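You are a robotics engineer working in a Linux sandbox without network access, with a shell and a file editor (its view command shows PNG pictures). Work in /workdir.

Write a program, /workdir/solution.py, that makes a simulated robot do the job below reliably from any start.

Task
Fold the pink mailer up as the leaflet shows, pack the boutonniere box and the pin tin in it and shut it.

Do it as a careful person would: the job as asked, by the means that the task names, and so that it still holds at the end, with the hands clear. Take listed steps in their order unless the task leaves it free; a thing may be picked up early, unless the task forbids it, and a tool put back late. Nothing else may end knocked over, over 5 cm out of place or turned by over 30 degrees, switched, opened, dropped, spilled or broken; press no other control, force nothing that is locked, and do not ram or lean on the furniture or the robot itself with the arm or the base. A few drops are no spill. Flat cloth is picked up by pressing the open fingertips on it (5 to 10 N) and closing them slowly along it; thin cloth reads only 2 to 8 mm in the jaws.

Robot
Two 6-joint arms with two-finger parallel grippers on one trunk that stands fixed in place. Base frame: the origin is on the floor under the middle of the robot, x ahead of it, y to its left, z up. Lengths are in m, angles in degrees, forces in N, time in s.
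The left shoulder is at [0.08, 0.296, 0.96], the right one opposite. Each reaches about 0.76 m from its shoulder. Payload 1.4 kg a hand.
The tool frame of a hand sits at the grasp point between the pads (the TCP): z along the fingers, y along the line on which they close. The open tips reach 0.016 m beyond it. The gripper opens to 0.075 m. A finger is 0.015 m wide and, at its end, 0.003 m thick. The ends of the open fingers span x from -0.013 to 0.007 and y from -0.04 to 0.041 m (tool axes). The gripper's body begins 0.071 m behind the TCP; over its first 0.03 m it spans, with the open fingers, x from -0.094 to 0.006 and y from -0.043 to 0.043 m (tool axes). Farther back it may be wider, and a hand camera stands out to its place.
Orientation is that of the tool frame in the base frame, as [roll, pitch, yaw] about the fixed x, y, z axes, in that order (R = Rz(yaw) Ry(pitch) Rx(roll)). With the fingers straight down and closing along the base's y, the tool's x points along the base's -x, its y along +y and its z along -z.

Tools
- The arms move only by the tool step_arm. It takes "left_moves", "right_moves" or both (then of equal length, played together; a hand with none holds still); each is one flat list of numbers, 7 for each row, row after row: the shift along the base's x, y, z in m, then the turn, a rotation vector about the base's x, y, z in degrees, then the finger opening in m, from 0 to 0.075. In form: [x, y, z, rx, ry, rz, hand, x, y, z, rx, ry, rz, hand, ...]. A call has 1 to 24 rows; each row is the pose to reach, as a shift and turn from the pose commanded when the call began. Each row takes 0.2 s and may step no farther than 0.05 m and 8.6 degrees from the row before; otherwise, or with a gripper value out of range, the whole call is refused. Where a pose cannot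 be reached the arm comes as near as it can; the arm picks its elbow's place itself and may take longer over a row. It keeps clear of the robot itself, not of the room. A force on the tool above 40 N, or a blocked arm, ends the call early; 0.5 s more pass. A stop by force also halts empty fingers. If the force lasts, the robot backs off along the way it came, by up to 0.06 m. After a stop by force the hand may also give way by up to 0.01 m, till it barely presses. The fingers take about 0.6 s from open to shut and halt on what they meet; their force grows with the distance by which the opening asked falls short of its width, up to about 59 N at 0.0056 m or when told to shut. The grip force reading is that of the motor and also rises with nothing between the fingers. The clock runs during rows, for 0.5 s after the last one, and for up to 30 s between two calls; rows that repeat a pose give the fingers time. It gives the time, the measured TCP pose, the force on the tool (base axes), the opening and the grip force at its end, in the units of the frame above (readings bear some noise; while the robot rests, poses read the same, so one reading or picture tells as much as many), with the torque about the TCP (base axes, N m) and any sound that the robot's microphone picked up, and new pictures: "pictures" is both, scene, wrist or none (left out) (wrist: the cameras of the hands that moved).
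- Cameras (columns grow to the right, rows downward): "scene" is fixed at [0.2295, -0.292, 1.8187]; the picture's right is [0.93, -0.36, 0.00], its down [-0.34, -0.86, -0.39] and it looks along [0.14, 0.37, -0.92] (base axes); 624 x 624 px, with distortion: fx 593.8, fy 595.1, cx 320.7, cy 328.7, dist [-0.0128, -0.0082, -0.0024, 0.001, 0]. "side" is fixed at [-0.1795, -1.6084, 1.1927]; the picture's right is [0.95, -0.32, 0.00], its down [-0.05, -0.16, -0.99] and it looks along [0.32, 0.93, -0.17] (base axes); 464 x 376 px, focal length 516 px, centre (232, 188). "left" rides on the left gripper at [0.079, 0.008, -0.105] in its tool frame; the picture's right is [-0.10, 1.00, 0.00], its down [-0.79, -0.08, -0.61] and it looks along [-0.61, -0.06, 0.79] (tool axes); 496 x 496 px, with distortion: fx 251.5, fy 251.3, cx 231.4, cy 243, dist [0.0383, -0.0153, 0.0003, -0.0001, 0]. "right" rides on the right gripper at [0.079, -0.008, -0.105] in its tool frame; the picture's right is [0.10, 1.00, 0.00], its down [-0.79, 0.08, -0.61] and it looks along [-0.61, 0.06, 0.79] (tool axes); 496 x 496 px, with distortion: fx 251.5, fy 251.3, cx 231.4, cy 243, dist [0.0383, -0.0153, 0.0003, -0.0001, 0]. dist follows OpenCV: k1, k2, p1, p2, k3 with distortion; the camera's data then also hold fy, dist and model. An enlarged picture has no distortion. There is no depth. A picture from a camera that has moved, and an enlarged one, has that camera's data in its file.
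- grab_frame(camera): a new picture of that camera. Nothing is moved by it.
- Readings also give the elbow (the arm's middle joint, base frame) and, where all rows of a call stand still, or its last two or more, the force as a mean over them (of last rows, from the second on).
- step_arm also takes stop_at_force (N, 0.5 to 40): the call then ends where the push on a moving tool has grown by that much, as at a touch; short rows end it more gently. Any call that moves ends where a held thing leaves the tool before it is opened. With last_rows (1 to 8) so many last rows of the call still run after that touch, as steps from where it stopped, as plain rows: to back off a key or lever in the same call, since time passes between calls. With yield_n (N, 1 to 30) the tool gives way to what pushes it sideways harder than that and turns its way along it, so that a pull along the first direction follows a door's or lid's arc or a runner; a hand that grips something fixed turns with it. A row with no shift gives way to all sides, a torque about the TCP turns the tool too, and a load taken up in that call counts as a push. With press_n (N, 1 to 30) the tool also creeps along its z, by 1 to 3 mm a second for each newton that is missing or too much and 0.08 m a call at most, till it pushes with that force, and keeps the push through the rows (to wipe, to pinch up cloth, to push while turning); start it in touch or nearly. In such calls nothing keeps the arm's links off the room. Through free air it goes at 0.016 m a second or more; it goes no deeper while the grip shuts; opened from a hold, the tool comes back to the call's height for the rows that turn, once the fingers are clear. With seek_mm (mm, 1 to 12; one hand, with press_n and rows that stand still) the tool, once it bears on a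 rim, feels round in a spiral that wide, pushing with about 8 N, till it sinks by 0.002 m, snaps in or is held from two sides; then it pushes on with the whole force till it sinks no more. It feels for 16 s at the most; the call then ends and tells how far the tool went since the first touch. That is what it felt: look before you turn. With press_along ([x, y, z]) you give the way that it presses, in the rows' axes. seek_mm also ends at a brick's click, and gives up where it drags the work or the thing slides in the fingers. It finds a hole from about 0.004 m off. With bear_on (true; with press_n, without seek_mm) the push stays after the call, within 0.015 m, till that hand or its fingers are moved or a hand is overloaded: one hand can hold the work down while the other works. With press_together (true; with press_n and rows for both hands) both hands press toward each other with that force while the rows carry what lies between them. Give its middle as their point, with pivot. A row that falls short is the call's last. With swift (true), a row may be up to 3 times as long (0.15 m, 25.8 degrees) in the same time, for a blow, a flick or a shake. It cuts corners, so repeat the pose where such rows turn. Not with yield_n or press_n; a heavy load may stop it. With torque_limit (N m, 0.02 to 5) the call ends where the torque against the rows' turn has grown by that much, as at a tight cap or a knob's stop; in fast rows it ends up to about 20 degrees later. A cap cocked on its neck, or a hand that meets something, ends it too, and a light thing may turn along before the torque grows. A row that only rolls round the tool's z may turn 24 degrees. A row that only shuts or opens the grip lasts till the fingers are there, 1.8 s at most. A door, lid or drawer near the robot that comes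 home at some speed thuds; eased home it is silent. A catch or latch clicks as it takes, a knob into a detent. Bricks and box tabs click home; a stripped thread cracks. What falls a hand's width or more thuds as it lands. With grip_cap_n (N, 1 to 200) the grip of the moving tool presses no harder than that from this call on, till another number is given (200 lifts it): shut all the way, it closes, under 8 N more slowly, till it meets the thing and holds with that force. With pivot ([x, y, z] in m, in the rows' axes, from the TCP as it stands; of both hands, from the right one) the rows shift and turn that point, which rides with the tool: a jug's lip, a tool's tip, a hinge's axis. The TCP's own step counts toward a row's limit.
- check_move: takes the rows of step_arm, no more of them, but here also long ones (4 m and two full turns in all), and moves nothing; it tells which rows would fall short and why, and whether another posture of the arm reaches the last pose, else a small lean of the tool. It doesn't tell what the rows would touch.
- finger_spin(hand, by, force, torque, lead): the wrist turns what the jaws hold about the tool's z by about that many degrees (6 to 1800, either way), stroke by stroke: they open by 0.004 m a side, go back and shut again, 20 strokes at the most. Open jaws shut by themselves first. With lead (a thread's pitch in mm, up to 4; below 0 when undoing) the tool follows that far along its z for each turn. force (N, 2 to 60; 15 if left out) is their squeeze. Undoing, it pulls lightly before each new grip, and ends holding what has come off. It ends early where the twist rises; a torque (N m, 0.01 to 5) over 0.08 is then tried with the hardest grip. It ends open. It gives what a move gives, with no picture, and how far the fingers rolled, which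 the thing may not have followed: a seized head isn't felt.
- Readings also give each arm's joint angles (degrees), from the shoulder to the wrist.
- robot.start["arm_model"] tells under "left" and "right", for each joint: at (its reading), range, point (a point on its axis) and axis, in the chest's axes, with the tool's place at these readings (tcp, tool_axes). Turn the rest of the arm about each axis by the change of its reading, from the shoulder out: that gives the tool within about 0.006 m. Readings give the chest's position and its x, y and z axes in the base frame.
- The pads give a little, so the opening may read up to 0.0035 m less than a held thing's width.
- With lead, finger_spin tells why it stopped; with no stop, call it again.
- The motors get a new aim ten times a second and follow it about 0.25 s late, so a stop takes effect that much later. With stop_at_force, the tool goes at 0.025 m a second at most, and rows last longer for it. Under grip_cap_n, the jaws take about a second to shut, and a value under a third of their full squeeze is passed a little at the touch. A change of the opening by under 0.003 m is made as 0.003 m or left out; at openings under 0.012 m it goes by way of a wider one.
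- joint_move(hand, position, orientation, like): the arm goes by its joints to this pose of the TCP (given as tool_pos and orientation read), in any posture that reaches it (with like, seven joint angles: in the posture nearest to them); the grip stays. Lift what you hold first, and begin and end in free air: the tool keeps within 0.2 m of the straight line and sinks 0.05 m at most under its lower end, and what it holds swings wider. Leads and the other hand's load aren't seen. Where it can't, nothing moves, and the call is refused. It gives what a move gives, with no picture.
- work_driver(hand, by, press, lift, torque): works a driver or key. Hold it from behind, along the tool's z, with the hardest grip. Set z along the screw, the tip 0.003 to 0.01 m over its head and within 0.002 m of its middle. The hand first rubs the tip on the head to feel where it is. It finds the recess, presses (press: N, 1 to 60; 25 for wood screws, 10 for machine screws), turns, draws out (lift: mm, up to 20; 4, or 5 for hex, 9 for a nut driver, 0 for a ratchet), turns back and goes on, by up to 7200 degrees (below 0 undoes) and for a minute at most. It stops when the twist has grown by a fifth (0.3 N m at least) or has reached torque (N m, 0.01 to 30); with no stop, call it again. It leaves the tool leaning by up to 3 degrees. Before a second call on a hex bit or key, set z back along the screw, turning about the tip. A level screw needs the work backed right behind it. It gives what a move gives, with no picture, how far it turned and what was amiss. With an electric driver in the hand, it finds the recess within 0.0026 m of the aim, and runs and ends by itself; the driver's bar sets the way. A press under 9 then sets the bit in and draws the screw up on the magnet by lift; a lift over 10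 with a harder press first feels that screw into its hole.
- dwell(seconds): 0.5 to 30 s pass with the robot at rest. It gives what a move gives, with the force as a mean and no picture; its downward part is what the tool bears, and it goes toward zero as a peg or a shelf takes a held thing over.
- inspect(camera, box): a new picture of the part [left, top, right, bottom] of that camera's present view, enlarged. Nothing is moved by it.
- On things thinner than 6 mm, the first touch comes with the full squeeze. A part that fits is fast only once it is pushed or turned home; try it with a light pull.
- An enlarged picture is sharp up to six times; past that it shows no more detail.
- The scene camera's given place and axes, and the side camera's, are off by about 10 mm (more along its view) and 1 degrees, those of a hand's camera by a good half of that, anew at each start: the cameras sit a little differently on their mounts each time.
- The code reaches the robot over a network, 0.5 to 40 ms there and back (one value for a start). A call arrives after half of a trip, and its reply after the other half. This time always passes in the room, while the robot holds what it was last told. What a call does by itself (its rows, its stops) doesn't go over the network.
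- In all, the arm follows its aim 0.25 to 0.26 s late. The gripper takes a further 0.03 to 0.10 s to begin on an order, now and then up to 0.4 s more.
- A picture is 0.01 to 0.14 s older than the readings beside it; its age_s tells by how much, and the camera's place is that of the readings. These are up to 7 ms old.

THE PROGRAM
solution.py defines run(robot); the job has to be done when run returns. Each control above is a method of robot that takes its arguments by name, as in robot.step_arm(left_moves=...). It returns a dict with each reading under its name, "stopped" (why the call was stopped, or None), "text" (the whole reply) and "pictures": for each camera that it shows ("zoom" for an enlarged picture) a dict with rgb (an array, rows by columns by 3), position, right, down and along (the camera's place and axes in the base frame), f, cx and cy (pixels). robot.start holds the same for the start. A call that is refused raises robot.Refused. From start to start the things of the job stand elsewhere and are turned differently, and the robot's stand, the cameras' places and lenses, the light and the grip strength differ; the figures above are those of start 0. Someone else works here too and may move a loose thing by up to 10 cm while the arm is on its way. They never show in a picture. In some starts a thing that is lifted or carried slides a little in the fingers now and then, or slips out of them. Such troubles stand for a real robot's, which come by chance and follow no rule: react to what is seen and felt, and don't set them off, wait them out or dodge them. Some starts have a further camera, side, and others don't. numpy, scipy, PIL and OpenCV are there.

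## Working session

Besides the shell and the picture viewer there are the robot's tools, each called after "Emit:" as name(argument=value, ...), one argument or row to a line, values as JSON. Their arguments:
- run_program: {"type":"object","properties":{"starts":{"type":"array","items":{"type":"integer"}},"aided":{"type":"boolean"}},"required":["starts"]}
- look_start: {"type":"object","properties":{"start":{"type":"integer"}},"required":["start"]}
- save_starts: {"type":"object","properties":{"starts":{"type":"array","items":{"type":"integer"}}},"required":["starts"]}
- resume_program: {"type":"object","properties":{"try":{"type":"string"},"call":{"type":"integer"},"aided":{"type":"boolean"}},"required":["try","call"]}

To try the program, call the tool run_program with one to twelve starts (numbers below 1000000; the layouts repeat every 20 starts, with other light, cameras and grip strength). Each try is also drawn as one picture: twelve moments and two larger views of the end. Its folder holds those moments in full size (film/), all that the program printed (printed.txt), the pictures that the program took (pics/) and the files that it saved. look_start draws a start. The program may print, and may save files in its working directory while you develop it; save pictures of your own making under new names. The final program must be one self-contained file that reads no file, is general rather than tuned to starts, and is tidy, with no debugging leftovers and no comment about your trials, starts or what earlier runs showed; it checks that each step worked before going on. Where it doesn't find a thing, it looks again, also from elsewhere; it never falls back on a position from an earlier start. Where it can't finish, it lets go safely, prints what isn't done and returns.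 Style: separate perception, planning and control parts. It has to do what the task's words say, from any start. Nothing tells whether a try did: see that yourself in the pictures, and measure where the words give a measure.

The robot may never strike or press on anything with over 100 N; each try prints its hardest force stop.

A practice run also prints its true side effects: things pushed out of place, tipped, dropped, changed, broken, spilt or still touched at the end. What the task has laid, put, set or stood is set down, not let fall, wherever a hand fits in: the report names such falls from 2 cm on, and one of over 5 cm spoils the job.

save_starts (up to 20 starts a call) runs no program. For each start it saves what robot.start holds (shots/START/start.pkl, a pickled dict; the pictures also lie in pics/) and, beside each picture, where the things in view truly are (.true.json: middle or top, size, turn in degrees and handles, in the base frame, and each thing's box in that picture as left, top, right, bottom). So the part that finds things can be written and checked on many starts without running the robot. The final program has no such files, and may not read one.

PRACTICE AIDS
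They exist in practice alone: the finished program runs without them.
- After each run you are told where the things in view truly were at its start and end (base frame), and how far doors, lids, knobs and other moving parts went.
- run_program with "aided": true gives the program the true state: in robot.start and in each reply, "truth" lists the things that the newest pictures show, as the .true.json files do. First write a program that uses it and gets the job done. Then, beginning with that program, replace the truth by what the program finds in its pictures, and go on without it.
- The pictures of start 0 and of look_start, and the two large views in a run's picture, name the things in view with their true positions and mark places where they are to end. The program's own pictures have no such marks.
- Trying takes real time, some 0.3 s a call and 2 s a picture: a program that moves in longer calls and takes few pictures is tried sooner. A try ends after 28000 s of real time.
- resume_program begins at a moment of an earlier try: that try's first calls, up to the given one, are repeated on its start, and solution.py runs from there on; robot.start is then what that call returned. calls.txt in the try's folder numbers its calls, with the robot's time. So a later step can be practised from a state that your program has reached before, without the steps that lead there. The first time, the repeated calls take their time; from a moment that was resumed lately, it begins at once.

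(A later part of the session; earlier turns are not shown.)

```bash
cd /workdir && cat src/c_plan.py
```

```text
from b_percept import *

# ======================================================================================
# Planning
# ======================================================================================

WORLD = vec(0, 0, 0)


class Aim(NamedTuple):
    """Where the fingertips are to be, in the frame of the mailer unless another is named.
    finger picks the pad on that side of the tool's y, or with 0 the point between the two;
    jaws is the opening to ask for where it is to fall short of the width."""
    tip: np.ndarray
    axes: np.ndarray
    width: float = 0.0
    finger: int = 0
    force: tuple = (0, 0, 0)
    jaws: float = None

    def plus(self, *shift):
        return self._replace(tip=self.tip + shift)

    def back(self, distance):
        return self._replace(tip=self.tip - self.axes[:, 2] * distance)

    def level(self, z):
        return self._replace(tip=vec(*self.tip[:2], z))

    def pushing(self, force):
        return self._replace(force=tuple(force))

    def opened(self, width):
        return self._replace(width=width, jaws=None)

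    def riding(self, panel, before, after):
        """This aim, fixed to a panel while the hinges go from some angles to others."""
        (R0, t0), (R1, t1) = panel_frame(before, panel), panel_frame(after, panel)
        return self._replace(tip=R1 @ R0.T @ (self.tip - t0) + t1, axes=R1 @ R0.T @ self.axes)

    def tool(self, frame):
        """The TCP and the tool's axes in the base frame."""
        R = rz(frame[2]) @ self.axes
        return to_world(frame, self.tip) - R @ [0, self.finger * self.width / 2, TIP], R

    def hand(self, frame):
        p, R = self.tool(frame)
        return p + (hand_points(self.width) + TIP * UP) @ R.T


def sin(a):
    return np.sin(np.radians(a))


def cos(a):
    return np.cos(np.radians(a))


def standoff(axes, normal):
    """From a face to the middle of a fingertip whose corner touches it."""
    return normal * (6 * abs(axes[:, 0] @ normal) + 2 * abs(axes[:, 1] @ normal))


def near_finger(axes):
    """Which finger is nearer to the robot when the jaws close along X."""
    return -int(np.sign(axes[0, 1]))


def side_of(flap):
    return LEFT if flap[0] == "l" else RIGHT


# ---- Fingertip paths. Pads stick to card, so each path follows the arc of what it touches.


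def prise_path(flap, hand, back):
    """One fingertip stands inside a flat flap's hinge, the other pinches the flap's cut edge,
    and the hand rolls about the first. Gives the path over the roll, and the span pinched."""
    if flap == "F":
        stand, out, axes, span = (-51.5, 45 * SIDE[hand]), vec(-1, 0, 0), jaws_along(hand, 10), 69.5
    else:
        s = SIDE[side_of(flap)]
        stand, span = ((187, 63.5 * s), 69.3) if flap[1] == "W" else ((0, 153.5 * s), 68.7)
        out, axes = vec(0, s, 0), jaws_across(hand, back)
    finger = -int(np.sign(axes[:, 1] @ out))

    def path(roll):
        return Aim(vec(*stand, CARD + 6 * abs(axes[2, 0])), rotation(np.cross(out, UP) * roll) @ axes, OPEN, finger)
    return path, span


def scoop_path(flap, angle, back):
    """The lower finger goes under a raised side flap and lifts it between the closing jaws."""
    hand = side_of(flap)
    s, axes = SIDE[hand], jaws_across(hand, back, 50)
    edge = vec(187, 132.8 * s, 0) if flap[1] == "W" else vec(0, 222.2 * s, 0)
    depth = np.clip((on_panel({flap: angle}, flap, edge)[2] - 8) / sin(40), 6, 24)

    def path(u):
        now = angle + (40 - angle) * u
        tip = on_panel({flap: now}, flap, edge) - depth * vec(0, s * cos(40), sin(40))
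        return Aim(tip, axes, 30 - 26 * u, s)
    return path


def lift_path(held, wing, angles):
    """The hand that holds a wing swings the lid about the back wall's hinge."""
    before = angles | {wing: 40}

    def path(a):
        return held.riding(wing, before, {"B": a, wing: np.interp(a, [25, 45, 70], [40, 56, 32])})
    return path


def behind_lid(hand, wall):
    """A shut finger behind a lid that leans at an angle, round the back wall's hinge: the path,
    the place beside the lid from which it comes in, and the angle at which it starts."""
    radius, y, back, lag = (102, 62, 5, 9) if wall < 40 else (85, 55, 9, 15)

    def path(a):
        return Aim(vec(56.4 + radius * cos(a) + 7 * sin(a), y * SIDE[hand], radius * sin(a) - 3 * cos(a)),
                   jaws_across(hand, back, np.interp(a, [11, 17, 38], [62, 68, 55])))
    return path, path(wall - lag).plus(0, (190 - y) * SIDE[hand], 0), wall - lag


def front_path(hand, angle):
    """The nearer finger under the front wall's edge, then on its face, round its hinge."""
    axes, y = jaws_along(hand, 28, 28), 60 * SIDE[hand]
    depth = min((on_panel({"F": angle}, "F", [-121, y, 0])[2] - 10) / -axes[2, 2], 20)

    def path(a):
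        if a < 62:
            tip = on_panel({"F": a}, "F", [-121, y, 0]) + axes[:, 2] * depth
        else:
            tip = on_panel({"F": a}, "F", [-121 + depth * cos(28), y + axes[1, 2] * depth, 0])
        return Aim(tip, axes, np.interp(a, [30, 70], [36, 22]), near_finger(axes))
    return path


EAR_POSTURES = {
    "F": ([-22, 10, 60, 120, 160], [(38, 38, -35), (28, 40, -35), (18, 40, -42), (14, 42, -42), (4, 42, -42)]),
    "B": ([-15, 30, 90, 120, 160], [(-12, 48, 35), (-8, 50, 25), (8, 60, 0), (20, 63, 0), (33, 66, 0)]),
}


def ear_path(hand, wall, angles):
    """A shut finger on an ear's outer face; the postures (yaw, lean out, roll) clear the walls."""
    ear, s, (stages, postures) = hand[0] + wall + "E", SIDE[hand], EAR_POSTURES[wall]

    def path(a):
        now = {ear: a, wall: np.interp(a, [0, 40, 90, 150], [angles[wall], 87, 87, 80])}
        yaw, out, roll = (np.interp(a, stages, column) * s for column in zip(*postures))
        axes = rz(yaw) @ rx(-out) @ rz(-roll) @ DOWN
        tip = on_panel(now, ear, [76.4 if wall == "B" else -76.4, 129 * s, 0])
        return Aim(tip + standoff(axes, outside(now, ear)), axes)
    return path


def wall_path(hand, stages):
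    """The inboard finger on the inner wall's outer face. Each stage: the angles of outer wall, top
    and inner wall, the finger's distance from the last hinge, the hand's lean out and back, and
    its opening. The outboard finger keeps outside the outer wall."""
    s, names = SIDE[hand], [hand[0] + k for k in "OTI"]

    def path(u):
        *folds, radius, out, back, width = blend(stages, u)
        now, axes = dict(zip(names, folds)), jaws_across(hand, back, out)
        slant, depth = max(0, 100 - out - sum(folds)), 62 - radius
        tip = on_panel(now, names[2], [-12, s * (222.2 - depth * cos(slant)), -depth * sin(slant)])
        tip = tip + standoff(axes, outside(now, names[2]))
        normal = outside(now, names[0])
        gap = (on_panel(now, names[0], [0, 100 * s, 0]) - tip) @ normal / (s * axes[:, 1] @ normal)
        return Aim(vec(*tip[:2], max(tip[2], 8)), axes, min(OPEN, max(width, gap)) if width else 0, -s)
    return path


def raise_stages(inner):
    return [(0, 0, inner, 49, 50, 0, 0), (15, 4, inner + 8, 49, 50, 0, 0), (40, 8, inner + 13, 49, 50, 10, 0),
            (65, 8, inner + 13, 49, 50, 15, 0), (88, 8, inner + 13, 49, 48, 20, 0)]


def crease_stages(outer, top, inner):
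    """The finger bears close to the top and drags away from it, so that the top's hinge yields
    rather than the inner wall's. The way back leads to where the wall springs."""
    j = inner + 6
    return [(outer - 8, top, inner, 7, 50, 15, 0), (outer, top, inner, 7, 50, 15, 0),
            ((outer + 90) / 2, top + 5, j, 7, 50, 15, 0), (90, top + 10, j, 8, 50, 15, 0),
            (90, max(40, top + 15), j, 10, 48, 18, 0), (90, max(60, top + 20), j, 12, 42, 20, 0),
            (90, 80, j, 14, 35, 22, 0), (90, 98, j, 15, 30, 22, 0), (90, 75, j, 15, 35, 22, 0),
            (75, 60, j - 4, 15, 45, 18, 0), (60, 55, inner, 15, 50, 15, 0), (45, 50, inner, 15, 50, 15, 0),
            (35, 45, inner, 15, 50, 15, 0)]


def roll_stages(outer, top, inner):
    """A wall that has been rolled before is too flat on top to be drawn up by the inboard finger;
    the outboard one then pushes the outer wall."""
    end = [(90, 80, 86, 49, 7, 30, 28), (90, 76, 96, 49, 4, 30, 18)]
    if top + inner > 92:
        start = [(a, top, inner + more, 46, 96 - a + (90 - a) / 5, 25, 1)
                 for a, more in ((outer - 6, 0), (outer, 0), ((outer + 90) / 2, 2), (88, 4))]
        return start + [(90, top + (84 - top) * u, inner + (80 - inner) * u, 48, 6, 28, 1) for u in (0.3, 0.6, 0.9)] + end
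    return [(outer - 8, top, inner, 49, 42, 20, 75), (outer, top, inner, 49, 42, 20, 75),
            ((outer + 90) / 2, top + 5, inner + 4, 49, 38, 22, 75), (88, top + 10, inner + 8, 49, 32, 25, 75),
            (90, 78, inner + 16, 49, 26, 28, 75), (90, 84, max(54, inner + 20), 49, 20, 30, 64),
            (90, 84, max(72, inner + 24), 49, 12, 30, 44), *end]


def unwing_path(hand, angles):
    """A shut finger pushes a wing that stands in the side wall's way back past flat."""
    wing = hand[0] + "W"

    def path(u):
        now = {"B": angles["B"], "L": angles["L"] - 22 * u, wing: angles[wing] + (-20 - angles[wing]) * u}
        return Aim(on_panel(now, wing, [187, 122 * SIDE[hand], 2 * CARD]), jaws_along(hand, 55, 20))
    return path


def wing_path(hand, angles):
    """The nearer finger folds a wing of the upright lid; the other then comes behind the lid."""
    wing, axes = hand[0] + "W", jaws_along(hand, 58, -2)

    def path(a):
        give = np.interp(a, [0, 20, 60, 100, 130, 160], [0, 10, 7, 0, -2, 0])
        now = {"B": angles["B"], "L": angles["L"] + give, wing: a}
        tip = on_panel(now, wing, [186, 117.3 * SIDE[hand], 0]) + standoff(axes, outside(now, wing))
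        behind = on_panel(now, "L", [186, 0, 0])[0] + np.interp(a, [90, 125, 145], [25, 10, 0])
        return Aim(tip, axes, np.clip(behind - tip[0], 10, OPEN), near_finger(axes))
    return path


def tuck_grip(hand, lid, tuck):
    """Both pads flat on the tuck."""
    tip = on_panel({"B": 90, "L": lid, "K": tuck}, "K", [265.8, 25 * SIDE[hand], CARD / 2])
    return Aim(tip, ry(-lid - tuck) @ jaws_along(hand, 45))


def shut_path(hand, lid, tuck):
    """The nearer finger folds the tuck past square while the other comes behind the lid; pinched
    so, the lid swings down and the tuck passes inside the front wall. Each stage: the angles
    of lid and tuck, the rear finger's gap, and the pushes of the two fingers."""
    def least(floor, more):
        return max(floor, lid + more)

    stages = [(lid, tuck, 22, 0, 0), (lid + 7, tuck + 8, 18, 1.5, 0), (least(12, 8), max(78, tuck + 14), 14, 3, 0),
              (least(11, 7), max(92, tuck + 20), 9, 3.5, 0), (least(9, 5), 108, 4, 3.5, 0),
              (least(9, 5), 126, 0, 3.5, 3), (least(25, 8), 126, 0, 3.5, 8), (least(40, 10), 126, 0, 3.5, 8),
              (52, 124, 0, 3.5, 8), (62, 120, 0, 3.5, 8), (70, 114, 0, 3.5, 8)]

    def path(u):
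        swing, fold, gap, front, rear = blend(stages, u)
        now = {"B": 90.5, "L": swing, "K": fold}
        tip = on_panel(now, "K", [269.8, -5 * SIDE[hand], 0])
        span = on_panel(now, "L", [203.8, 0, -gap]) - tip
        back = np.clip(np.degrees(np.arctan2(span[2], span[0])), -8, 46)
        axes, normal = jaws_along(hand, 45, back), outside(now, "L")
        width = min(OPEN, span @ normal / (vec(cos(back), 0, sin(back)) @ normal))
        return Aim(tip + 4.2 * vec(-sin(back), 0, cos(back)), axes, width, near_finger(axes),
                   tuple(-outside(now, "K") * front - normal * rear))
    return path


def lid_home_path(hand, width):
    """The rear finger takes the lid on down while the other swings clear of the front wall."""
    def path(a):
        now = {"B": 90.5, "L": a}
        axes, normal = jaws_along(hand, 45, np.interp(a, [70, 78], [46, 4])), outside(now, "L")
        return Aim(on_panel(now, "L", [203.8, -5 * SIDE[hand], 0]) + normal * 3, axes,
                   np.interp(a, [70, 78], [width, 54]), -near_finger(axes), tuple(-normal * 5))
    return path


# ---- Room for the hands, and where things are to lie


def thing_points(thing, pose):
    rim = thing.rim()[0]
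    return to_world(pose, np.vstack([rim, rim + thing.height * UP]))


def grasp(thing, place, yaw, back):
    return Aim(vec(*place[:2], thing.hold), rz(yaw) @ jaws_across(thing.packer, back), OPEN)


def raised(pose, angles):
    """The points of the card that stand up from the table, or None."""
    points = card_points(pose, angles)
    points = points[points[:, 2] > TABLE + 35]
    return points if len(points) else None


def near_pose(pose, goal, shift, turn):
    return norm((pose - goal)[:2]) < shift and abs(pose[2] - goal[2]) < turn


def glide(start, goal, count):
    """Poses on the straight way from one to another."""
    return [start + (goal - start) * u for u in np.linspace(0, 1, count)]


class Slide(NamedTuple):
    """How the flat blank is brought before the robot: the flap that serves as its handle, the
    hand that prises it, the leans back for prising and for holding, and where it is slid to."""
    flap: str
    priser: str
    prise_back: float
    hold_back: float
    goal: np.ndarray


class Planner:
    """Chooses postures and places from the arms' reach and the map of the table."""

    def __init__(self, chains, room):
        self.chains, self.room = chains, room
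        self.home = vec(425, np.clip(room.right + 255, -10, 45), 0)

    def margin(self, hand, aim, frame, obstacles=None):
        """The least room in mm that a pose leaves, with a degree of joint range counted as two."""
        points = aim.hand(frame)
        trunk = norm(np.c_[points[:, 0] - 150, np.abs(points[:, 2] - 850) - 22].clip(0), 1).min()
        rooms = [2 * self.chains[hand].slack(*aim.tool(frame)), trunk - 12, self.room.clearance(points).min()]
        if obstacles is not None:
            rooms.append(norm(points[:, None] - obstacles[None], 2).min() - 12)
        return min(rooms)

    def farthest(self, start, goal, angles, aims=()):
        """The goal, drawn back toward the robot till card and hands clear the leaflet all the way."""
        def room(pose):
            points = to_world(pose, np.vstack([on_panel(angles, k, corner_points(k)) for k in ("K", "lW", "rW")]))
            return self.room.clearance(np.vstack([points, *(aim.hand(pose) for aim in aims)])).min()

        goal, need = goal.copy(), min(8, room(start) - 2)
        while goal[0] > 275 and min(map(room, glide(start, goal, 8)[1:])) < need:
            goal[0] -= 5
        return goal

    def best_back(self, hand, aims, backs, liked, obstacles=None):
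        """Of the leans back, the one that leaves most room; aims gives (aim, frame) pairs for one."""
        rooms = [min(self.margin(hand, aim, frame, obstacles) for aim, frame in aims(back)) for back in backs]
        return max((min(room, 30) - abs(back - liked) / 6, back) for room, back in zip(rooms, backs))

    def prise(self, flap, pose, angles):
        """Room, lean back and hand for prising a flap."""
        def aims(back):
            return [(prise_path(flap, hand, back)[0](roll), pose) for roll in (-3, 16, 34)]

        choices = []
        for hand in SIDE:
            room, back = self.best_back(hand, aims, (-10, 0, 10, 20, 30, 38), 12, raised(pose, angles))
            choices.append((room - 3 * (hand != side_of(flap)), back, hand))
        return max(choices)

    def lift(self, wing, pose):
        """The lean back for holding a wing, and the angle to which the wrist can then lift the lid."""
        def top(back):
            scoop = scoop_path(wing, 20, back)
            if self.margin(side_of(wing), scoop(0), pose) < 4:
                return 0
            path = lift_path(scoop(1), wing, {})
            return next((a - 5 for a in range(50, 86, 5) if self.margin(side_of(wing), path(a), pose) < 10), 85)

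        angle, back = max((top(back), back) for back in (-8, -4, 0, 6))
        return back, max(angle, 55)

    def slides(self, pose, goal, angles, flaps):
        """The ways to slide the mailer by one of some flaps, each with the room it leaves, best first."""
        def aims(back):
            path = scoop_path(flap, 20, back)
            return [(path(0).plus(0, 25 * SIDE[side_of(flap)], 0), pose), (path(1), pose), (path(1), goal)]

        choices = []
        for flap in flaps:
            room, prise_back, priser = self.prise(flap, pose, angles)
            hold_room, hold_back = self.best_back(side_of(flap), aims, (-8, 0, 8, 16), 4)
            choices.append((min(room, hold_room), Slide(flap, priser, prise_back, hold_back, goal)))
        return sorted(choices, key=lambda choice: -choice[0])

    def arrange(self, pose, lifter, places):
        """How to bring the flat blank before the robot, or None if it lies there, and the places to
        which things must first be moved. The right wing is the last choice, as the box needs that side."""
        goal = self.farthest(pose, vec(370, *self.home[1:]), {})
        placed, plans = near_pose(pose, goal, 22, 5), []
        flaps = [lifter[0] + "W"] if placed else ["lW", "lI", "rI", "rW"]
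        for room, slide in self.slides(pose, pose if placed else goal, {}, flaps):
            area = self.work_area(pose, slide)
            moves = {thing: next(self.parking(thing, area), None)
                     for thing, place in places.items() if not self.may_stay(thing, place, area)}
            merit = min(room, 16) - sum(2 if spot is not None else 25 for spot in moves.values()) - 6 * (slide.flap == "rW")
            plans.append((merit, None if placed else slide, {k: v for k, v in moves.items() if v is not None}))
        return max(plans, key=lambda plan: plan[0])[1:]

    def work_area(self, pose, slide):
        """Signed distance from all that the blank and the fingers sweep close above the table."""
        swept = np.zeros(self.room.bare.shape, np.uint8)
        way, wing = glide(pose, slide.goal, 12), side_of(slide.flap) if slide.flap[1] == "W" else LEFT
        for place in way + glide(slide.goal, self.home, 6):
            for name in NAMES:
                if place[0] <= max(pose[0], slide.goal[0]) or "L" not in lineage(name):
                    self.room.paint(swept, to_world(place, corner_points(name)))
        scoop = scoop_path(slide.flap, 20, slide.hold_back)
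        aims = [(scoop(1), place) for place in way] + [(behind_lid(wing, 24)[1], slide.goal)]
        aims += [(scoop(0).plus(0, 25 * SIDE[side_of(slide.flap)], 0), pose),
                 (prise_path(slide.flap, slide.priser, slide.prise_back)[0](0), pose),
                 (prise_path(wing[0] + "W", wing, 30)[0](0), slide.goal)]
        for hand in SIDE:
            aims.append((wall_path(hand, raise_stages(16))(0).plus(0, 20 * SIDE[hand], 0), self.home))
        for aim, frame in aims:
            points = aim.hand(frame)
            self.room.paint(swept, points[points[:, 2] < TABLE + 36])
        return self.room.distances(swept == 0)

    def grasps(self, thing, pose, backs, obstacles=None):
        """Grasps of a thing, best first: room, yaw and lean back."""
        hand, found = thing.packer, []
        for yaw in range(-100, 101, 20) if thing.round else [wrap(pose[2], 180) + k for k in (-180, 0, 180)]:
            for back in backs if abs(yaw) < 150 else []:
                aim = grasp(thing, pose, yaw, back)
                room = min(self.margin(hand, aim.plus(0, 0, up), WORLD, obstacles) for up in (0, 70))
                found.append((min(room, 35) - abs(yaw) / 30 - abs(back - 20) / 30, yaw, back))
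        return sorted(found, reverse=True)

    def is_far(self, thing, pose):
        return norm(pose[:2] - self.chains[thing.packer].points[1, :2]) > 525

    def hook(self, thing, pose):
        """Fingertips behind a thing, and where they draw it to."""
        away = np.r_[pose[:2] - self.chains[thing.packer].points[1, :2], 0]
        yaw = np.degrees(np.arctan2(away[1], away[0]))
        yaw += 0 if thing.round else wrap(pose[2] - yaw, 90)
        depth = to_local((*pose[:2], yaw), thing_points(thing, pose))[:, 0].max()
        hook = Aim(vec(*pose[:2], 11) + rz(yaw)[:, 0] * (depth + 30), rz(yaw) @ jaws_across(thing.packer, 40), 32)
        return hook, hook.plus(*away * -75 / norm(away))

    def standing_card(self):
        angles = dict.fromkeys(HINGES, 90) | dict.fromkeys(("L", "K", "lW", "rW"), 0)
        return card_points(self.home, angles)

    def may_stay(self, thing, pose, area):
        """Whether a thing lies out of the way and can be packed from there."""
        return (self.room.read(area, thing_points(thing, pose)).min() > 2
                and self.grasps(thing, pose, [35], self.standing_card())[0][0] > 4)

    def parking(self, thing, area):
        """Places for a thing beside the mailer, from the handiest on."""
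        s, support = SIDE[thing.packer], self.room.distances(self.room.bare)
        spots = np.array([(x, self.home[1] + s * y, yaw) for x in range(300, 661, 12) for y in range(165, 400, 12)
                          for yaw in ([0] if thing.round else (0, 30, -30))], float)
        costs = norm(spots - [550, self.home[1] + s * 235, 0], 1)
        for i, spot in enumerate(spots):
            rim = to_world(spot, thing.rim()[0][::3])
            room = min(self.room.read(area, rim).min() - 4, self.room.read(support, rim).min())
            costs[i] += 8 * max(0, 14 - room) if room > 0 else np.inf
        for i in np.argsort(costs)[:60]:
            if costs[i] < np.inf and self.grasps(thing, spots[i], [35], self.standing_card())[0][0] > 10:
                yield spots[i]
```

```bash
cd /workdir && cat src/a_models.py && cat src/d_control.py
```

```text
"""Fold the pink mailer, pack the boutonniere box and the pin tin in it, and shut it.

Parts: models (card, hand, arm), perception (one filter over cameras, arms and hinges),
planning (room, grasps, fingertip paths), control (arm motion) and the job's steps.
Lengths are in mm and angles in degrees; metres appear only where the robot is called.
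"""
import re
from contextlib import contextmanager
from copy import copy
from typing import NamedTuple

import cv2
import numpy as np

# ======================================================================================
# Models
# ======================================================================================

TABLE = 730.0
LEFT, RIGHT = "left", "right"
SIDE = {LEFT: 1, RIGHT: -1}
OTHER = {LEFT: RIGHT, RIGHT: LEFT}
UP = np.array([0.0, 0.0, 1.0])
DOWN = np.diag([-1.0, 1.0, -1.0])
TIP = 16.0
OPEN = 75.0


def vec(*values):
    return np.array(values, float)


def norm(v, axis=None):
    return np.linalg.norm(v, axis=axis)


def rotation(v):
    return cv2.Rodrigues(np.radians(np.asarray(v, float)))[0]


def rotvec(R):
    return np.degrees(cv2.Rodrigues(R)[0].ravel())


def rx(a):
    return rotation([a, 0, 0])


def ry(a):
    return rotation([0, a, 0])


def rz(a):
    return rotation([0, 0, a])


def wrap(a, period=360.0):
    return (a + period / 2) % period - period / 2


def blend(table, u):
    """The row of a table at the fractional index u."""
    return [np.interp(u, range(len(table)), column) for column in zip(*table)]


def jaws_across(hand, back=0, out=0):
    """Jaws close along Y; the hand leans back toward the robot and out to its own side."""
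    return rx(-out * SIDE[hand]) @ ry(-back) @ DOWN


def jaws_along(hand, out=0, back=0):
    """Jaws close along X with the camera outboard; the hand leans out and back."""
    return ry(-back) @ rx(-out * SIDE[hand]) @ rz(-90 * SIDE[hand]) @ DOWN


# The card, in the mailer's frame: origin under the middle of the base, X toward the lid.
# F front wall, B back wall, L lid, K tuck; with l or r before them: FE and BE ears,
# O outer wall, T wall top, I inner wall, W wing. Each: parent, hinge point, way out, outline.
CARD = 3.0


def _panels():
    def whole(half):
        return half + [(x, -y) for x, y in half[::-1]]

    panels = {
        "base": (None, (0, 0), (1, 0), whole([(56.4, 88.3), (-56.4, 88.3)])),
        "F": ("base", (-56.4, 0), (-1, 0), whole([(-56.4, 85), (-121, 85)])),
        "B": ("base", (56.4, 0), (1, 0), whole([(56.4, 85), (121.9, 85)])),
        "L": ("B", (121.9, 0), (1, 0), whole([(121.9, 77.3), (231.8, 77.3)])),
        "K": ("L", (231.8, 0), (1, 0),
              whole([(231.8, 72.4), (270, 72.4), (280, 69.7), (287.3, 62.4), (290, 52.4)])),
    }
    ear = [(59.2, 85), (119.2, 85), (117.3, 112), (103, 137), (63.3, 137), (59.2, 133)]
    flaps = [
        ("FE", "F", 85, [(-x, y) for x, y in ear]),
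        ("BE", "B", 85, ear),
        ("O", "base", 88.3, [(57.7, 88.3), (57.7, 153.3), (-57.7, 153.3), (-57.7, 88.3)]),
        ("T", "O", 153.3, [(53.6, 153.3), (53.6, 160.3), (-53.6, 160.3), (-53.6, 153.3)]),
        ("I", "T", 160.3, [(53.6, 160.3), (50.6, 222.2), (-50.6, 222.2), (-53.6, 160.3)]),
        ("W", "L", 77.3, [(224.5, 77.3), (204.5, 132.8), (170.5, 132.8), (146.5, 115.8),
                          (136.7, 105.3), (129.6, 94.7), (125.8, 84.3), (124.5, 77.3)]),
    ]
    for hand, s in SIDE.items():
        for name, parent, y, outline in flaps:
            parent = parent if parent in panels else hand[0] + parent
            panels[hand[0] + name] = (parent, (0, y * s), (0, s), [(a, b * s) for a, b in outline])
    return panels


PANELS = _panels()
NAMES = list(PANELS)
HINGES = NAMES[1:]
PIVOT = {k: vec(*p[1], CARD / 2) for k, p in PANELS.items()}
AXIS = {k: np.cross([*p[2], 0], UP) for k, p in PANELS.items()}


def lineage(name):
    return [] if name == "base" else lineage(PANELS[name][0]) + [name]


def panel_frame(angles, name):
    """Rotation and shift that take a panel from the flat blank to its folded place."""
    R, t = np.eye(3), np.zeros(3)
    for k in lineage(name):
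        fold = rotation(AXIS[k] * angles.get(k, 0))
        R, t = R @ fold, t + R @ (PIVOT[k] - fold @ PIVOT[k])
    return R, t


def on_panel(angles, name, point):
    R, t = panel_frame(angles, name)
    return np.asarray(point, float) @ R.T + t


def outside(angles, name):
    """The normal of the face that lies on the table in the blank."""
    return -panel_frame(angles, name)[0][:, 2]


def face_points(name, spacing=12.0):
    """A grid of points that lies well inside a panel of the flat blank."""
    corners = np.array(PANELS[name][3], np.float32)
    low, high = corners.min(0) + 4, corners.max(0) - 3
    grid = np.mgrid[low[0]:high[0]:spacing, low[1]:high[1]:spacing].reshape(2, -1).T
    inside = [(*p, CARD / 2) for p in grid if cv2.pointPolygonTest(corners, tuple(p), True) > 3]
    return np.array(inside, float).reshape(-1, 3)


def to_world(pose, points):
    """Points given in the frame of something that lies on the table at x, y and a heading."""
    return np.asarray(points, float) @ rz(pose[2]).T + [pose[0], pose[1], TABLE]


def to_local(pose, points):
    return (np.asarray(points, float) - [pose[0], pose[1], TABLE]) @ rz(pose[2])


def corner_points(name):
    return np.array([(*corner, CARD / 2) for corner in PANELS[name][3]], float)


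CARD_POINTS = {name: np.vstack([face_points(name), corner_points(name)]) for name in NAMES}


def card_points(pose, angles):
    return to_world(pose, np.vstack([on_panel(angles, name, CARD_POINTS[name]) for name in NAMES]))


class Thing(NamedTuple):
    """Something to pack: its size, how high above its foot it is held, and where it goes."""
    name: str
    length: float
    width: float
    height: float
    hold: float
    packer: str
    berth: tuple

    @property
    def round(self):
        return self.length == self.width

    def rim(self, grow=0.0):
        """Points round its foot, with their outward normals."""
        if self.round:
            out = np.array([rz(a)[:, 0] for a in range(0, 360, 12)])
            return out * (self.width / 2 + grow), out
        a, b = self.length / 2 + grow, self.width / 2 + grow
        rows = [(u * a, s * b, 0, 0, s, 0) for s in (1, -1) for u in np.linspace(-0.92, 0.92, 14)]
        rows += [(s * a, u * b, 0, s, 0, 0) for s in (1, -1) for u in np.linspace(-0.85, 0.85, 8)]
        return np.hsplit(np.array(rows, float), 2)


BOX = Thing("boutonniere box", 90, 46, 24, 11, RIGHT, (3, -27))
TIN = Thing("pin tin", 48, 48, 18, 7, LEFT, (0, 28))


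def hand_points(width):
    """Points on the gripper, its camera and the wrist, in tool axes from between the tips."""
    points = []
    for d in (0, 8, 16, 28, 40, 49, 58, 70):
        flare = np.interp(d, [0, 40, 58], [6, 46, 94])
        y = width / 2 + np.interp(d, [0, 28, 70], [2, 7, 25])
        points += [(x, s * y, -d) for x in np.linspace(-flare, 6, int(flare / 15) + 2) for s in (1, -1)]
    points += [(x, y, -d) for d in (80, 105) for x in (-94, -60, -27, 6) for y in (-42, 0, 42)]
    points += [(-44 + 36 * np.cos(a), 36 * np.sin(a), -d)
               for d in range(130, 261, 32) for a in np.arange(6) * np.pi / 3]
    points += [(x, y, -d) for x in (65, 105) for y in (-20, 20) for d in (118, 152)]
    return np.array(points, float)


class Chain:
    """Kinematics of one arm, from the robot's own description."""

    MOVING = [0, 1, 3, 4, 5, 6]
    STIFFNESS = vec(280, 380, 280, 19, 15, 10)
    MASSES = vec(1.2, 1.0, 0.4, 0.4, 0.6)

    def __init__(self, start, hand):
        model = start["arm_model"][hand]
        chest = vec(*start["chest position"]) * 1000
        self.rest = np.array(model["at"])[self.MOVING]
        self.limits = np.array(model["range"])[self.MOVING]
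        self.points = np.array(model["point"])[self.MOVING] * 1000 + chest
        axes = np.array(model["axis"])[self.MOVING]
        self.axes = axes / norm(axes, 1)[:, None]
        self.tcp = np.array(model["tcp"]) * 1000 + chest
        self.tool = rotation(rotvec(np.array(model["tool_axes"], float).T))

    def forward(self, q):
        """The tool's place and axes, and each joint's point and axis."""
        R, t, points, axes = np.eye(3), np.zeros(3), [], []
        for point, axis, angle in zip(self.points, self.axes, q - self.rest):
            points.append(R @ point + t)
            axes.append(R @ axis)
            step = rotation(axis * angle)
            R, t = R @ step, t + R @ (point - step @ point)
        return R @ self.tcp + t, R @ self.tool, np.array(points), np.array(axes)

    def inverse(self, p, R, q=None):
        """Joint angles for a pose, and what is left of the error."""
        if q is None:
            reach = p - self.points[1]
            q = vec(-np.degrees(np.arctan2(reach[1], reach[0])), 50, 70, 60, 90, 0)
        for _ in range(40):
            here, axes_here, points, axes = self.forward(q)
            error = np.r_[p - here, 200 * np.radians(rotvec(R @ axes_here.T))]
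            if norm(error) < 0.2:
                break
            J = np.vstack([np.cross(axes, here - points).T, 200 * axes.T])
            step = np.degrees(np.linalg.solve(J.T @ J + 10 * np.eye(6), J.T @ error))
            q = np.clip(q + step * min(1, 20 / np.abs(step).max()), *self.limits.T)
        return q, norm(error)

    def slack(self, p, R):
        """Degrees left to the nearest joint limit or to a stretched elbow; negative out of reach."""
        q, error = self.inverse(p, R)
        return min((q - self.limits[:, 0]).min(), (self.limits[:, 1] - q).min(), q[2] - 12) - error / 2

    def weight(self, q):
        """Gravity's torque on each joint in N m."""
        p, R, points, axes = self.forward(q)
        centres = np.vstack([(points[1:4] + points[2:5]) / 2, points[5], p + R @ [-40, 0, -100]])
        levers = np.cross(centres[None] - points[:, None], -9.8e-3 * UP)
        borne = np.arange(5)[None] >= np.arange(6)[:, None] - 1
        return np.einsum("jk,jkc,jc->j", borne * self.MASSES, levers, axes)

    def shifted(self, q, change, p, R):
        """The pose p, R as it moves when the joints change."""
        p0, R0 = self.forward(q)[:2]
        p1, R1 = self.forward(q + change)[:2]
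        return p + p1 - p0, R1 @ R0.T @ R

    def give(self, q, point, force):
        """How far the soft joints must be aimed past q to push with a force at a point."""
        points, axes = self.forward(q)[2:]
        return np.degrees(np.cross(axes, point - points) @ force / 1000 / self.STIFFNESS)
from c_plan import *

# ======================================================================================
# Control
# ======================================================================================


class Blocked(Mishap):
    """An arm was stopped by force or could not go where it was sent."""


def between(a, b, step, turn):
    """Rows from one (TCP, axes, opening) to another, none longer than step and turn."""
    spin = rotvec(b[1] @ a[1].T)
    count = int(max(norm(b[0] - a[0]) / step, norm(spin) / turn)) + 1
    return [(a[0] + (b[0] - a[0]) * u, rotation(spin * u) @ a[1], a[2] + (b[2] - a[2]) * u)
            for u in np.arange(1, count + 1) / count]


def apart(a, b):
    return norm(a[0] - b[0]) + norm(rotvec(a[1] @ b[1].T))


class Arms:
    """Moves the true fingertips, by way of the belief about how the arms misread them."""

    def __init__(self, robot, belief):
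        self.robot, self.belief, self.reply, self.heard = robot, belief, robot.start, ""
        self.sent = {hand: (*read_arm(self.reply, hand)[1:], min(OPEN, self.width(hand))) for hand in SIDE}
        self.trail = {hand: [self.sent[hand]] for hand in SIDE}

    # ---- readings

    def width(self, hand):
        return self.reply[hand + "_width"] * 1000

    def upward_force(self, hand):
        return self.reply[hand + "_wrist_force"][2]

    def tip(self, hand, finger=0, frame=None):
        p, R = self.belief.true_tool(hand, *read_arm(self.reply, hand))
        return to_local(self.belief.pose if frame is None else frame, p + R @ [0, finger * self.width(hand) / 2, TIP])

    def here(self, hand):
        """The present pose as an aim."""
        R = self.belief.true_tool(hand, *read_arm(self.reply, hand))[1]
        return Aim(self.tip(hand), rz(-self.belief.pose[2]) @ R, self.sent[hand][2])

    # ---- rows

    def row_for(self, hand, aim, frame=None):
        """What to command so that the fingers truly get there and push with the aim's force."""
        frame = self.belief.pose if frame is None else frame
        chain, q = self.belief.chains[hand], read_arm(self.reply, hand)[0]
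        p, R = goal, goal_axes = aim.tool(frame)
        for _ in range(3):
            q = chain.inverse(p, R, q)[0]
            true, true_axes = self.belief.true_tool(hand, q, p, R)
            p, R = p + goal - true, goal_axes @ true_axes.T @ R
        if any(aim.force):
            pad = p + R @ [0, aim.finger * aim.width / 2, TIP]
            p, R = chain.shifted(q, chain.give(q, pad, rz(frame[2]) @ aim.force), p, R)
        return p, rotation(rotvec(R)), aim.width if aim.jaws is None else aim.jaws

    def _numbers(self, hand, rows):
        p0, R0, _ = self.sent[hand]
        return [float(x) for p, R, width in rows
                for x in (*(p - p0) / 1000, *rotvec(R @ R0.T), np.clip(width, 0, OPEN) / 1000)]

    def _record(self, hand, rows):
        """Keep the way that a hand came, with its loops cut out."""
        trail = self.trail[hand]
        for row in rows:
            again = [i for i, old in enumerate(trail) if norm(old[0] - row[0]) < 3 and apart(old, row) < 4]
            trail[again[0] if again else len(trail):] = [row]

    def _call(self, rows, options):
        """One call of the robot. Returns how many of its rows were played, and what ended it early."""
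        moves = {hand + "_moves": self._numbers(hand, part) for hand, part in rows.items()}
        self.reply = self.robot.step_arm(**moves, **options)
        self.heard += self.reply.get("heard") or ""
        early = re.search(r"(?:stopped in|can:) row (\d+)", self.reply["text"])
        count = len(next(iter(rows.values())))
        count = min(count, int(early.group(1))) if early else count
        for hand, part in rows.items():
            self._record(hand, part[:count])
            self.sent[hand] = part[count - 1]
            if early or self.reply["stopped"]:
                self.resync(hand)
        return count, str(self.reply["stopped"] or ("short" if early else ""))

    def play(self, ways, step=40.0, turn=8.0, picture=False, **options):
        """Play each hand's rows together. A row that falls short is left out."""
        rows = {hand: [row for a, b in zip([self.sent[hand], *way], way) for row in between(a, b, step, turn)]
                for hand, way in ways.items()}
        count = max(map(len, rows.values()))
        rows = {hand: part + part[-1:] * (count - len(part)) for hand, part in rows.items()}
        done, mishaps = 0, 0
        while done < count:
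            shot = {"pictures": "wrist"} if picture and done + 24 >= count else {}
            played, why = self._call({hand: part[done:done + 24] for hand, part in rows.items()}, options | shot)
            done += played
            if not why:
                continue
            mishaps += 1
            off = max(apart(self.sent[hand], part[done - 1]) for hand, part in rows.items())
            if "force" in why or "block" in why or mishaps > 6 or off > 60:
                raise Blocked(why)
            if done < count or "left the tool" in why:
                done = min(done, count - 1)
                leads = {hand: between(self.sent[hand], part[done], 45, 8) for hand, part in rows.items()}
                lead = max(map(len, leads.values()))
                rows = {hand: leads[hand] + [part[done]] * (lead - len(leads[hand])) + part[done + 1:]
                        for hand, part in rows.items()}
                done, count = 0, lead + count - done - 1

    def can_reach(self, hand, aims, frame):
        rows = [self.row_for(hand, aim, frame) for aim in aims]
        try:
            return "fall short" not in self.robot.check_move(**{hand + "_moves": self._numbers(hand, rows)})["text"]
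        except self.robot.Refused:
            return False

    # ---- motions

    def resync(self, hand):
        """Count further moves from where the arm has got to, which takes out its lag."""
        self.sent[hand] = (*read_arm(self.reply, hand)[1:], self.sent[hand][2])

    def move(self, hand, aims, frame=None, **options):
        self.play({hand: [self.row_for(hand, aim, frame) for aim in aims]}, **options)

    def wait(self, seconds):
        self.reply = self.robot.dwell(seconds=seconds)
        self.heard += self.reply.get("heard") or ""

    def jaws(self, hand, width, cap=200):
        """Open or shut the jaws and wait till they stand. Returns the opening."""
        row = (*self.sent[hand][:2], width)
        self.play({hand: [row] * 4}, grip_cap_n=cap)
        for _ in range(4):
            before = self.width(hand)
            if abs(before - width) < 1:
                break
            self.play({hand: [row]})
            if abs(self.width(hand) - before) < 0.25:
                break
        return self.width(hand)

    def settle(self, hand, aim, frame=None):
        """Bring the tip to rest on an aim in free air."""
        self.move(hand, [aim], frame, step=8)
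        for _ in range(3):
            if np.abs(aim.tip - self.tip(hand, aim.finger, frame)).max() < 0.8:
                break
            self.resync(hand)
            self.move(hand, [aim], frame, step=8)
        if norm(aim.tip - self.tip(hand, aim.finger, frame)) > 8:
            raise Blocked("something is in the way")

    def aloft(self, hand, aim, height, frame=None):
        """The row for a place above an aim, turned toward an easy posture as far as the wrist needs."""
        p, R, width = self.row_for(hand, aim.level(max(height, aim.tip[2])), frame)
        spin = rotvec(jaws_along(hand, 20, 25) @ R.T)
        turned = (rotation(spin * u) @ R for u in np.linspace(0, 1, 8))
        return p, next((axes for axes in turned if self.belief.chains[hand].slack(p, axes) > 3), R), width

    def way_over(self, hand, aim, height, frame=None):
        """Rows that reach an aim from above, crossing no lower than height. A wide turn goes the
        way round that the joints allow."""
        now, chain = self.here(hand), self.belief.chains[hand]
        first = self.aloft(hand, now, height) if now.tip[2] < height - 5 else self.sent[hand]
        last, middle = self.aloft(hand, aim, height, frame), []
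        if norm(rotvec(last[1] @ first[1].T)) > 110:
            halfway = (chain.inverse(*first[:2])[0] + chain.inverse(*last[:2])[0]) / 2
            middle = [((first[0] + last[0]) / 2, chain.forward(halfway)[1], last[2])]
        return [first, *middle, last, self.row_for(hand, aim, frame)]

    def over(self, hand, aim, height=150.0, frame=None):
        self.play({hand: self.way_over(hand, aim, height, frame)})
        self.resync(hand)

    def touch(self, hand, aim):
        """Feel down for the surface that is expected at an aim; returns the aim on it."""
        self.settle(hand, aim.plus(0, 0, 9))
        self.move(hand, [aim.plus(0, 0, 5)], step=4)
        free = self.upward_force(hand)
        for drop in np.arange(2.5, -10, -1.5):
            self.move(hand, [aim.plus(0, 0, drop)])
            if self.upward_force(hand) > min(free, 2) + 4.5:
                break
        return aim.level(np.clip(self.tip(hand, aim.finger)[2], aim.tip[2] - 5, aim.tip[2] + 4) - 0.5)

    def follow(self, hand, path, stations, most=32.0, gain=0.85, lead=(0, 0, 0)):
        """Step along a path against the card, leading the soft arm by what it lags."""
        lead = vec(*lead)
        for station in stations:
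            aim = path(station)
            self.move(hand, [aim.plus(*lead)], step=8, turn=5)
            lead = lead + gain * (aim.tip - self.tip(hand, aim.finger))
            lead *= min(1, most / (norm(lead) + 1e-9))
        return lead

    def ease_back(self, hand, path, stations, lead):
        """Go back along a path with the card as it springs, letting the lead run out."""
        fading = np.linspace(0.85, -0.4, len(stations)).clip(0)
        self.move(hand, [path(u).plus(*lead * k) for u, k in zip(stations, fading)], step=12)

    def retreat(self, hand):
        """After a mishap, go back the way that the hand came."""
        way = self.trail[hand][::-1]
        for start in range(0, len(way), 8):
            try:
                self.play({hand: way[start:start + 8]}, step=15, grip_cap_n=200)
            except Blocked:
                continue
        self.resync(hand)
        self.trail[hand] = [self.sent[hand]]
```

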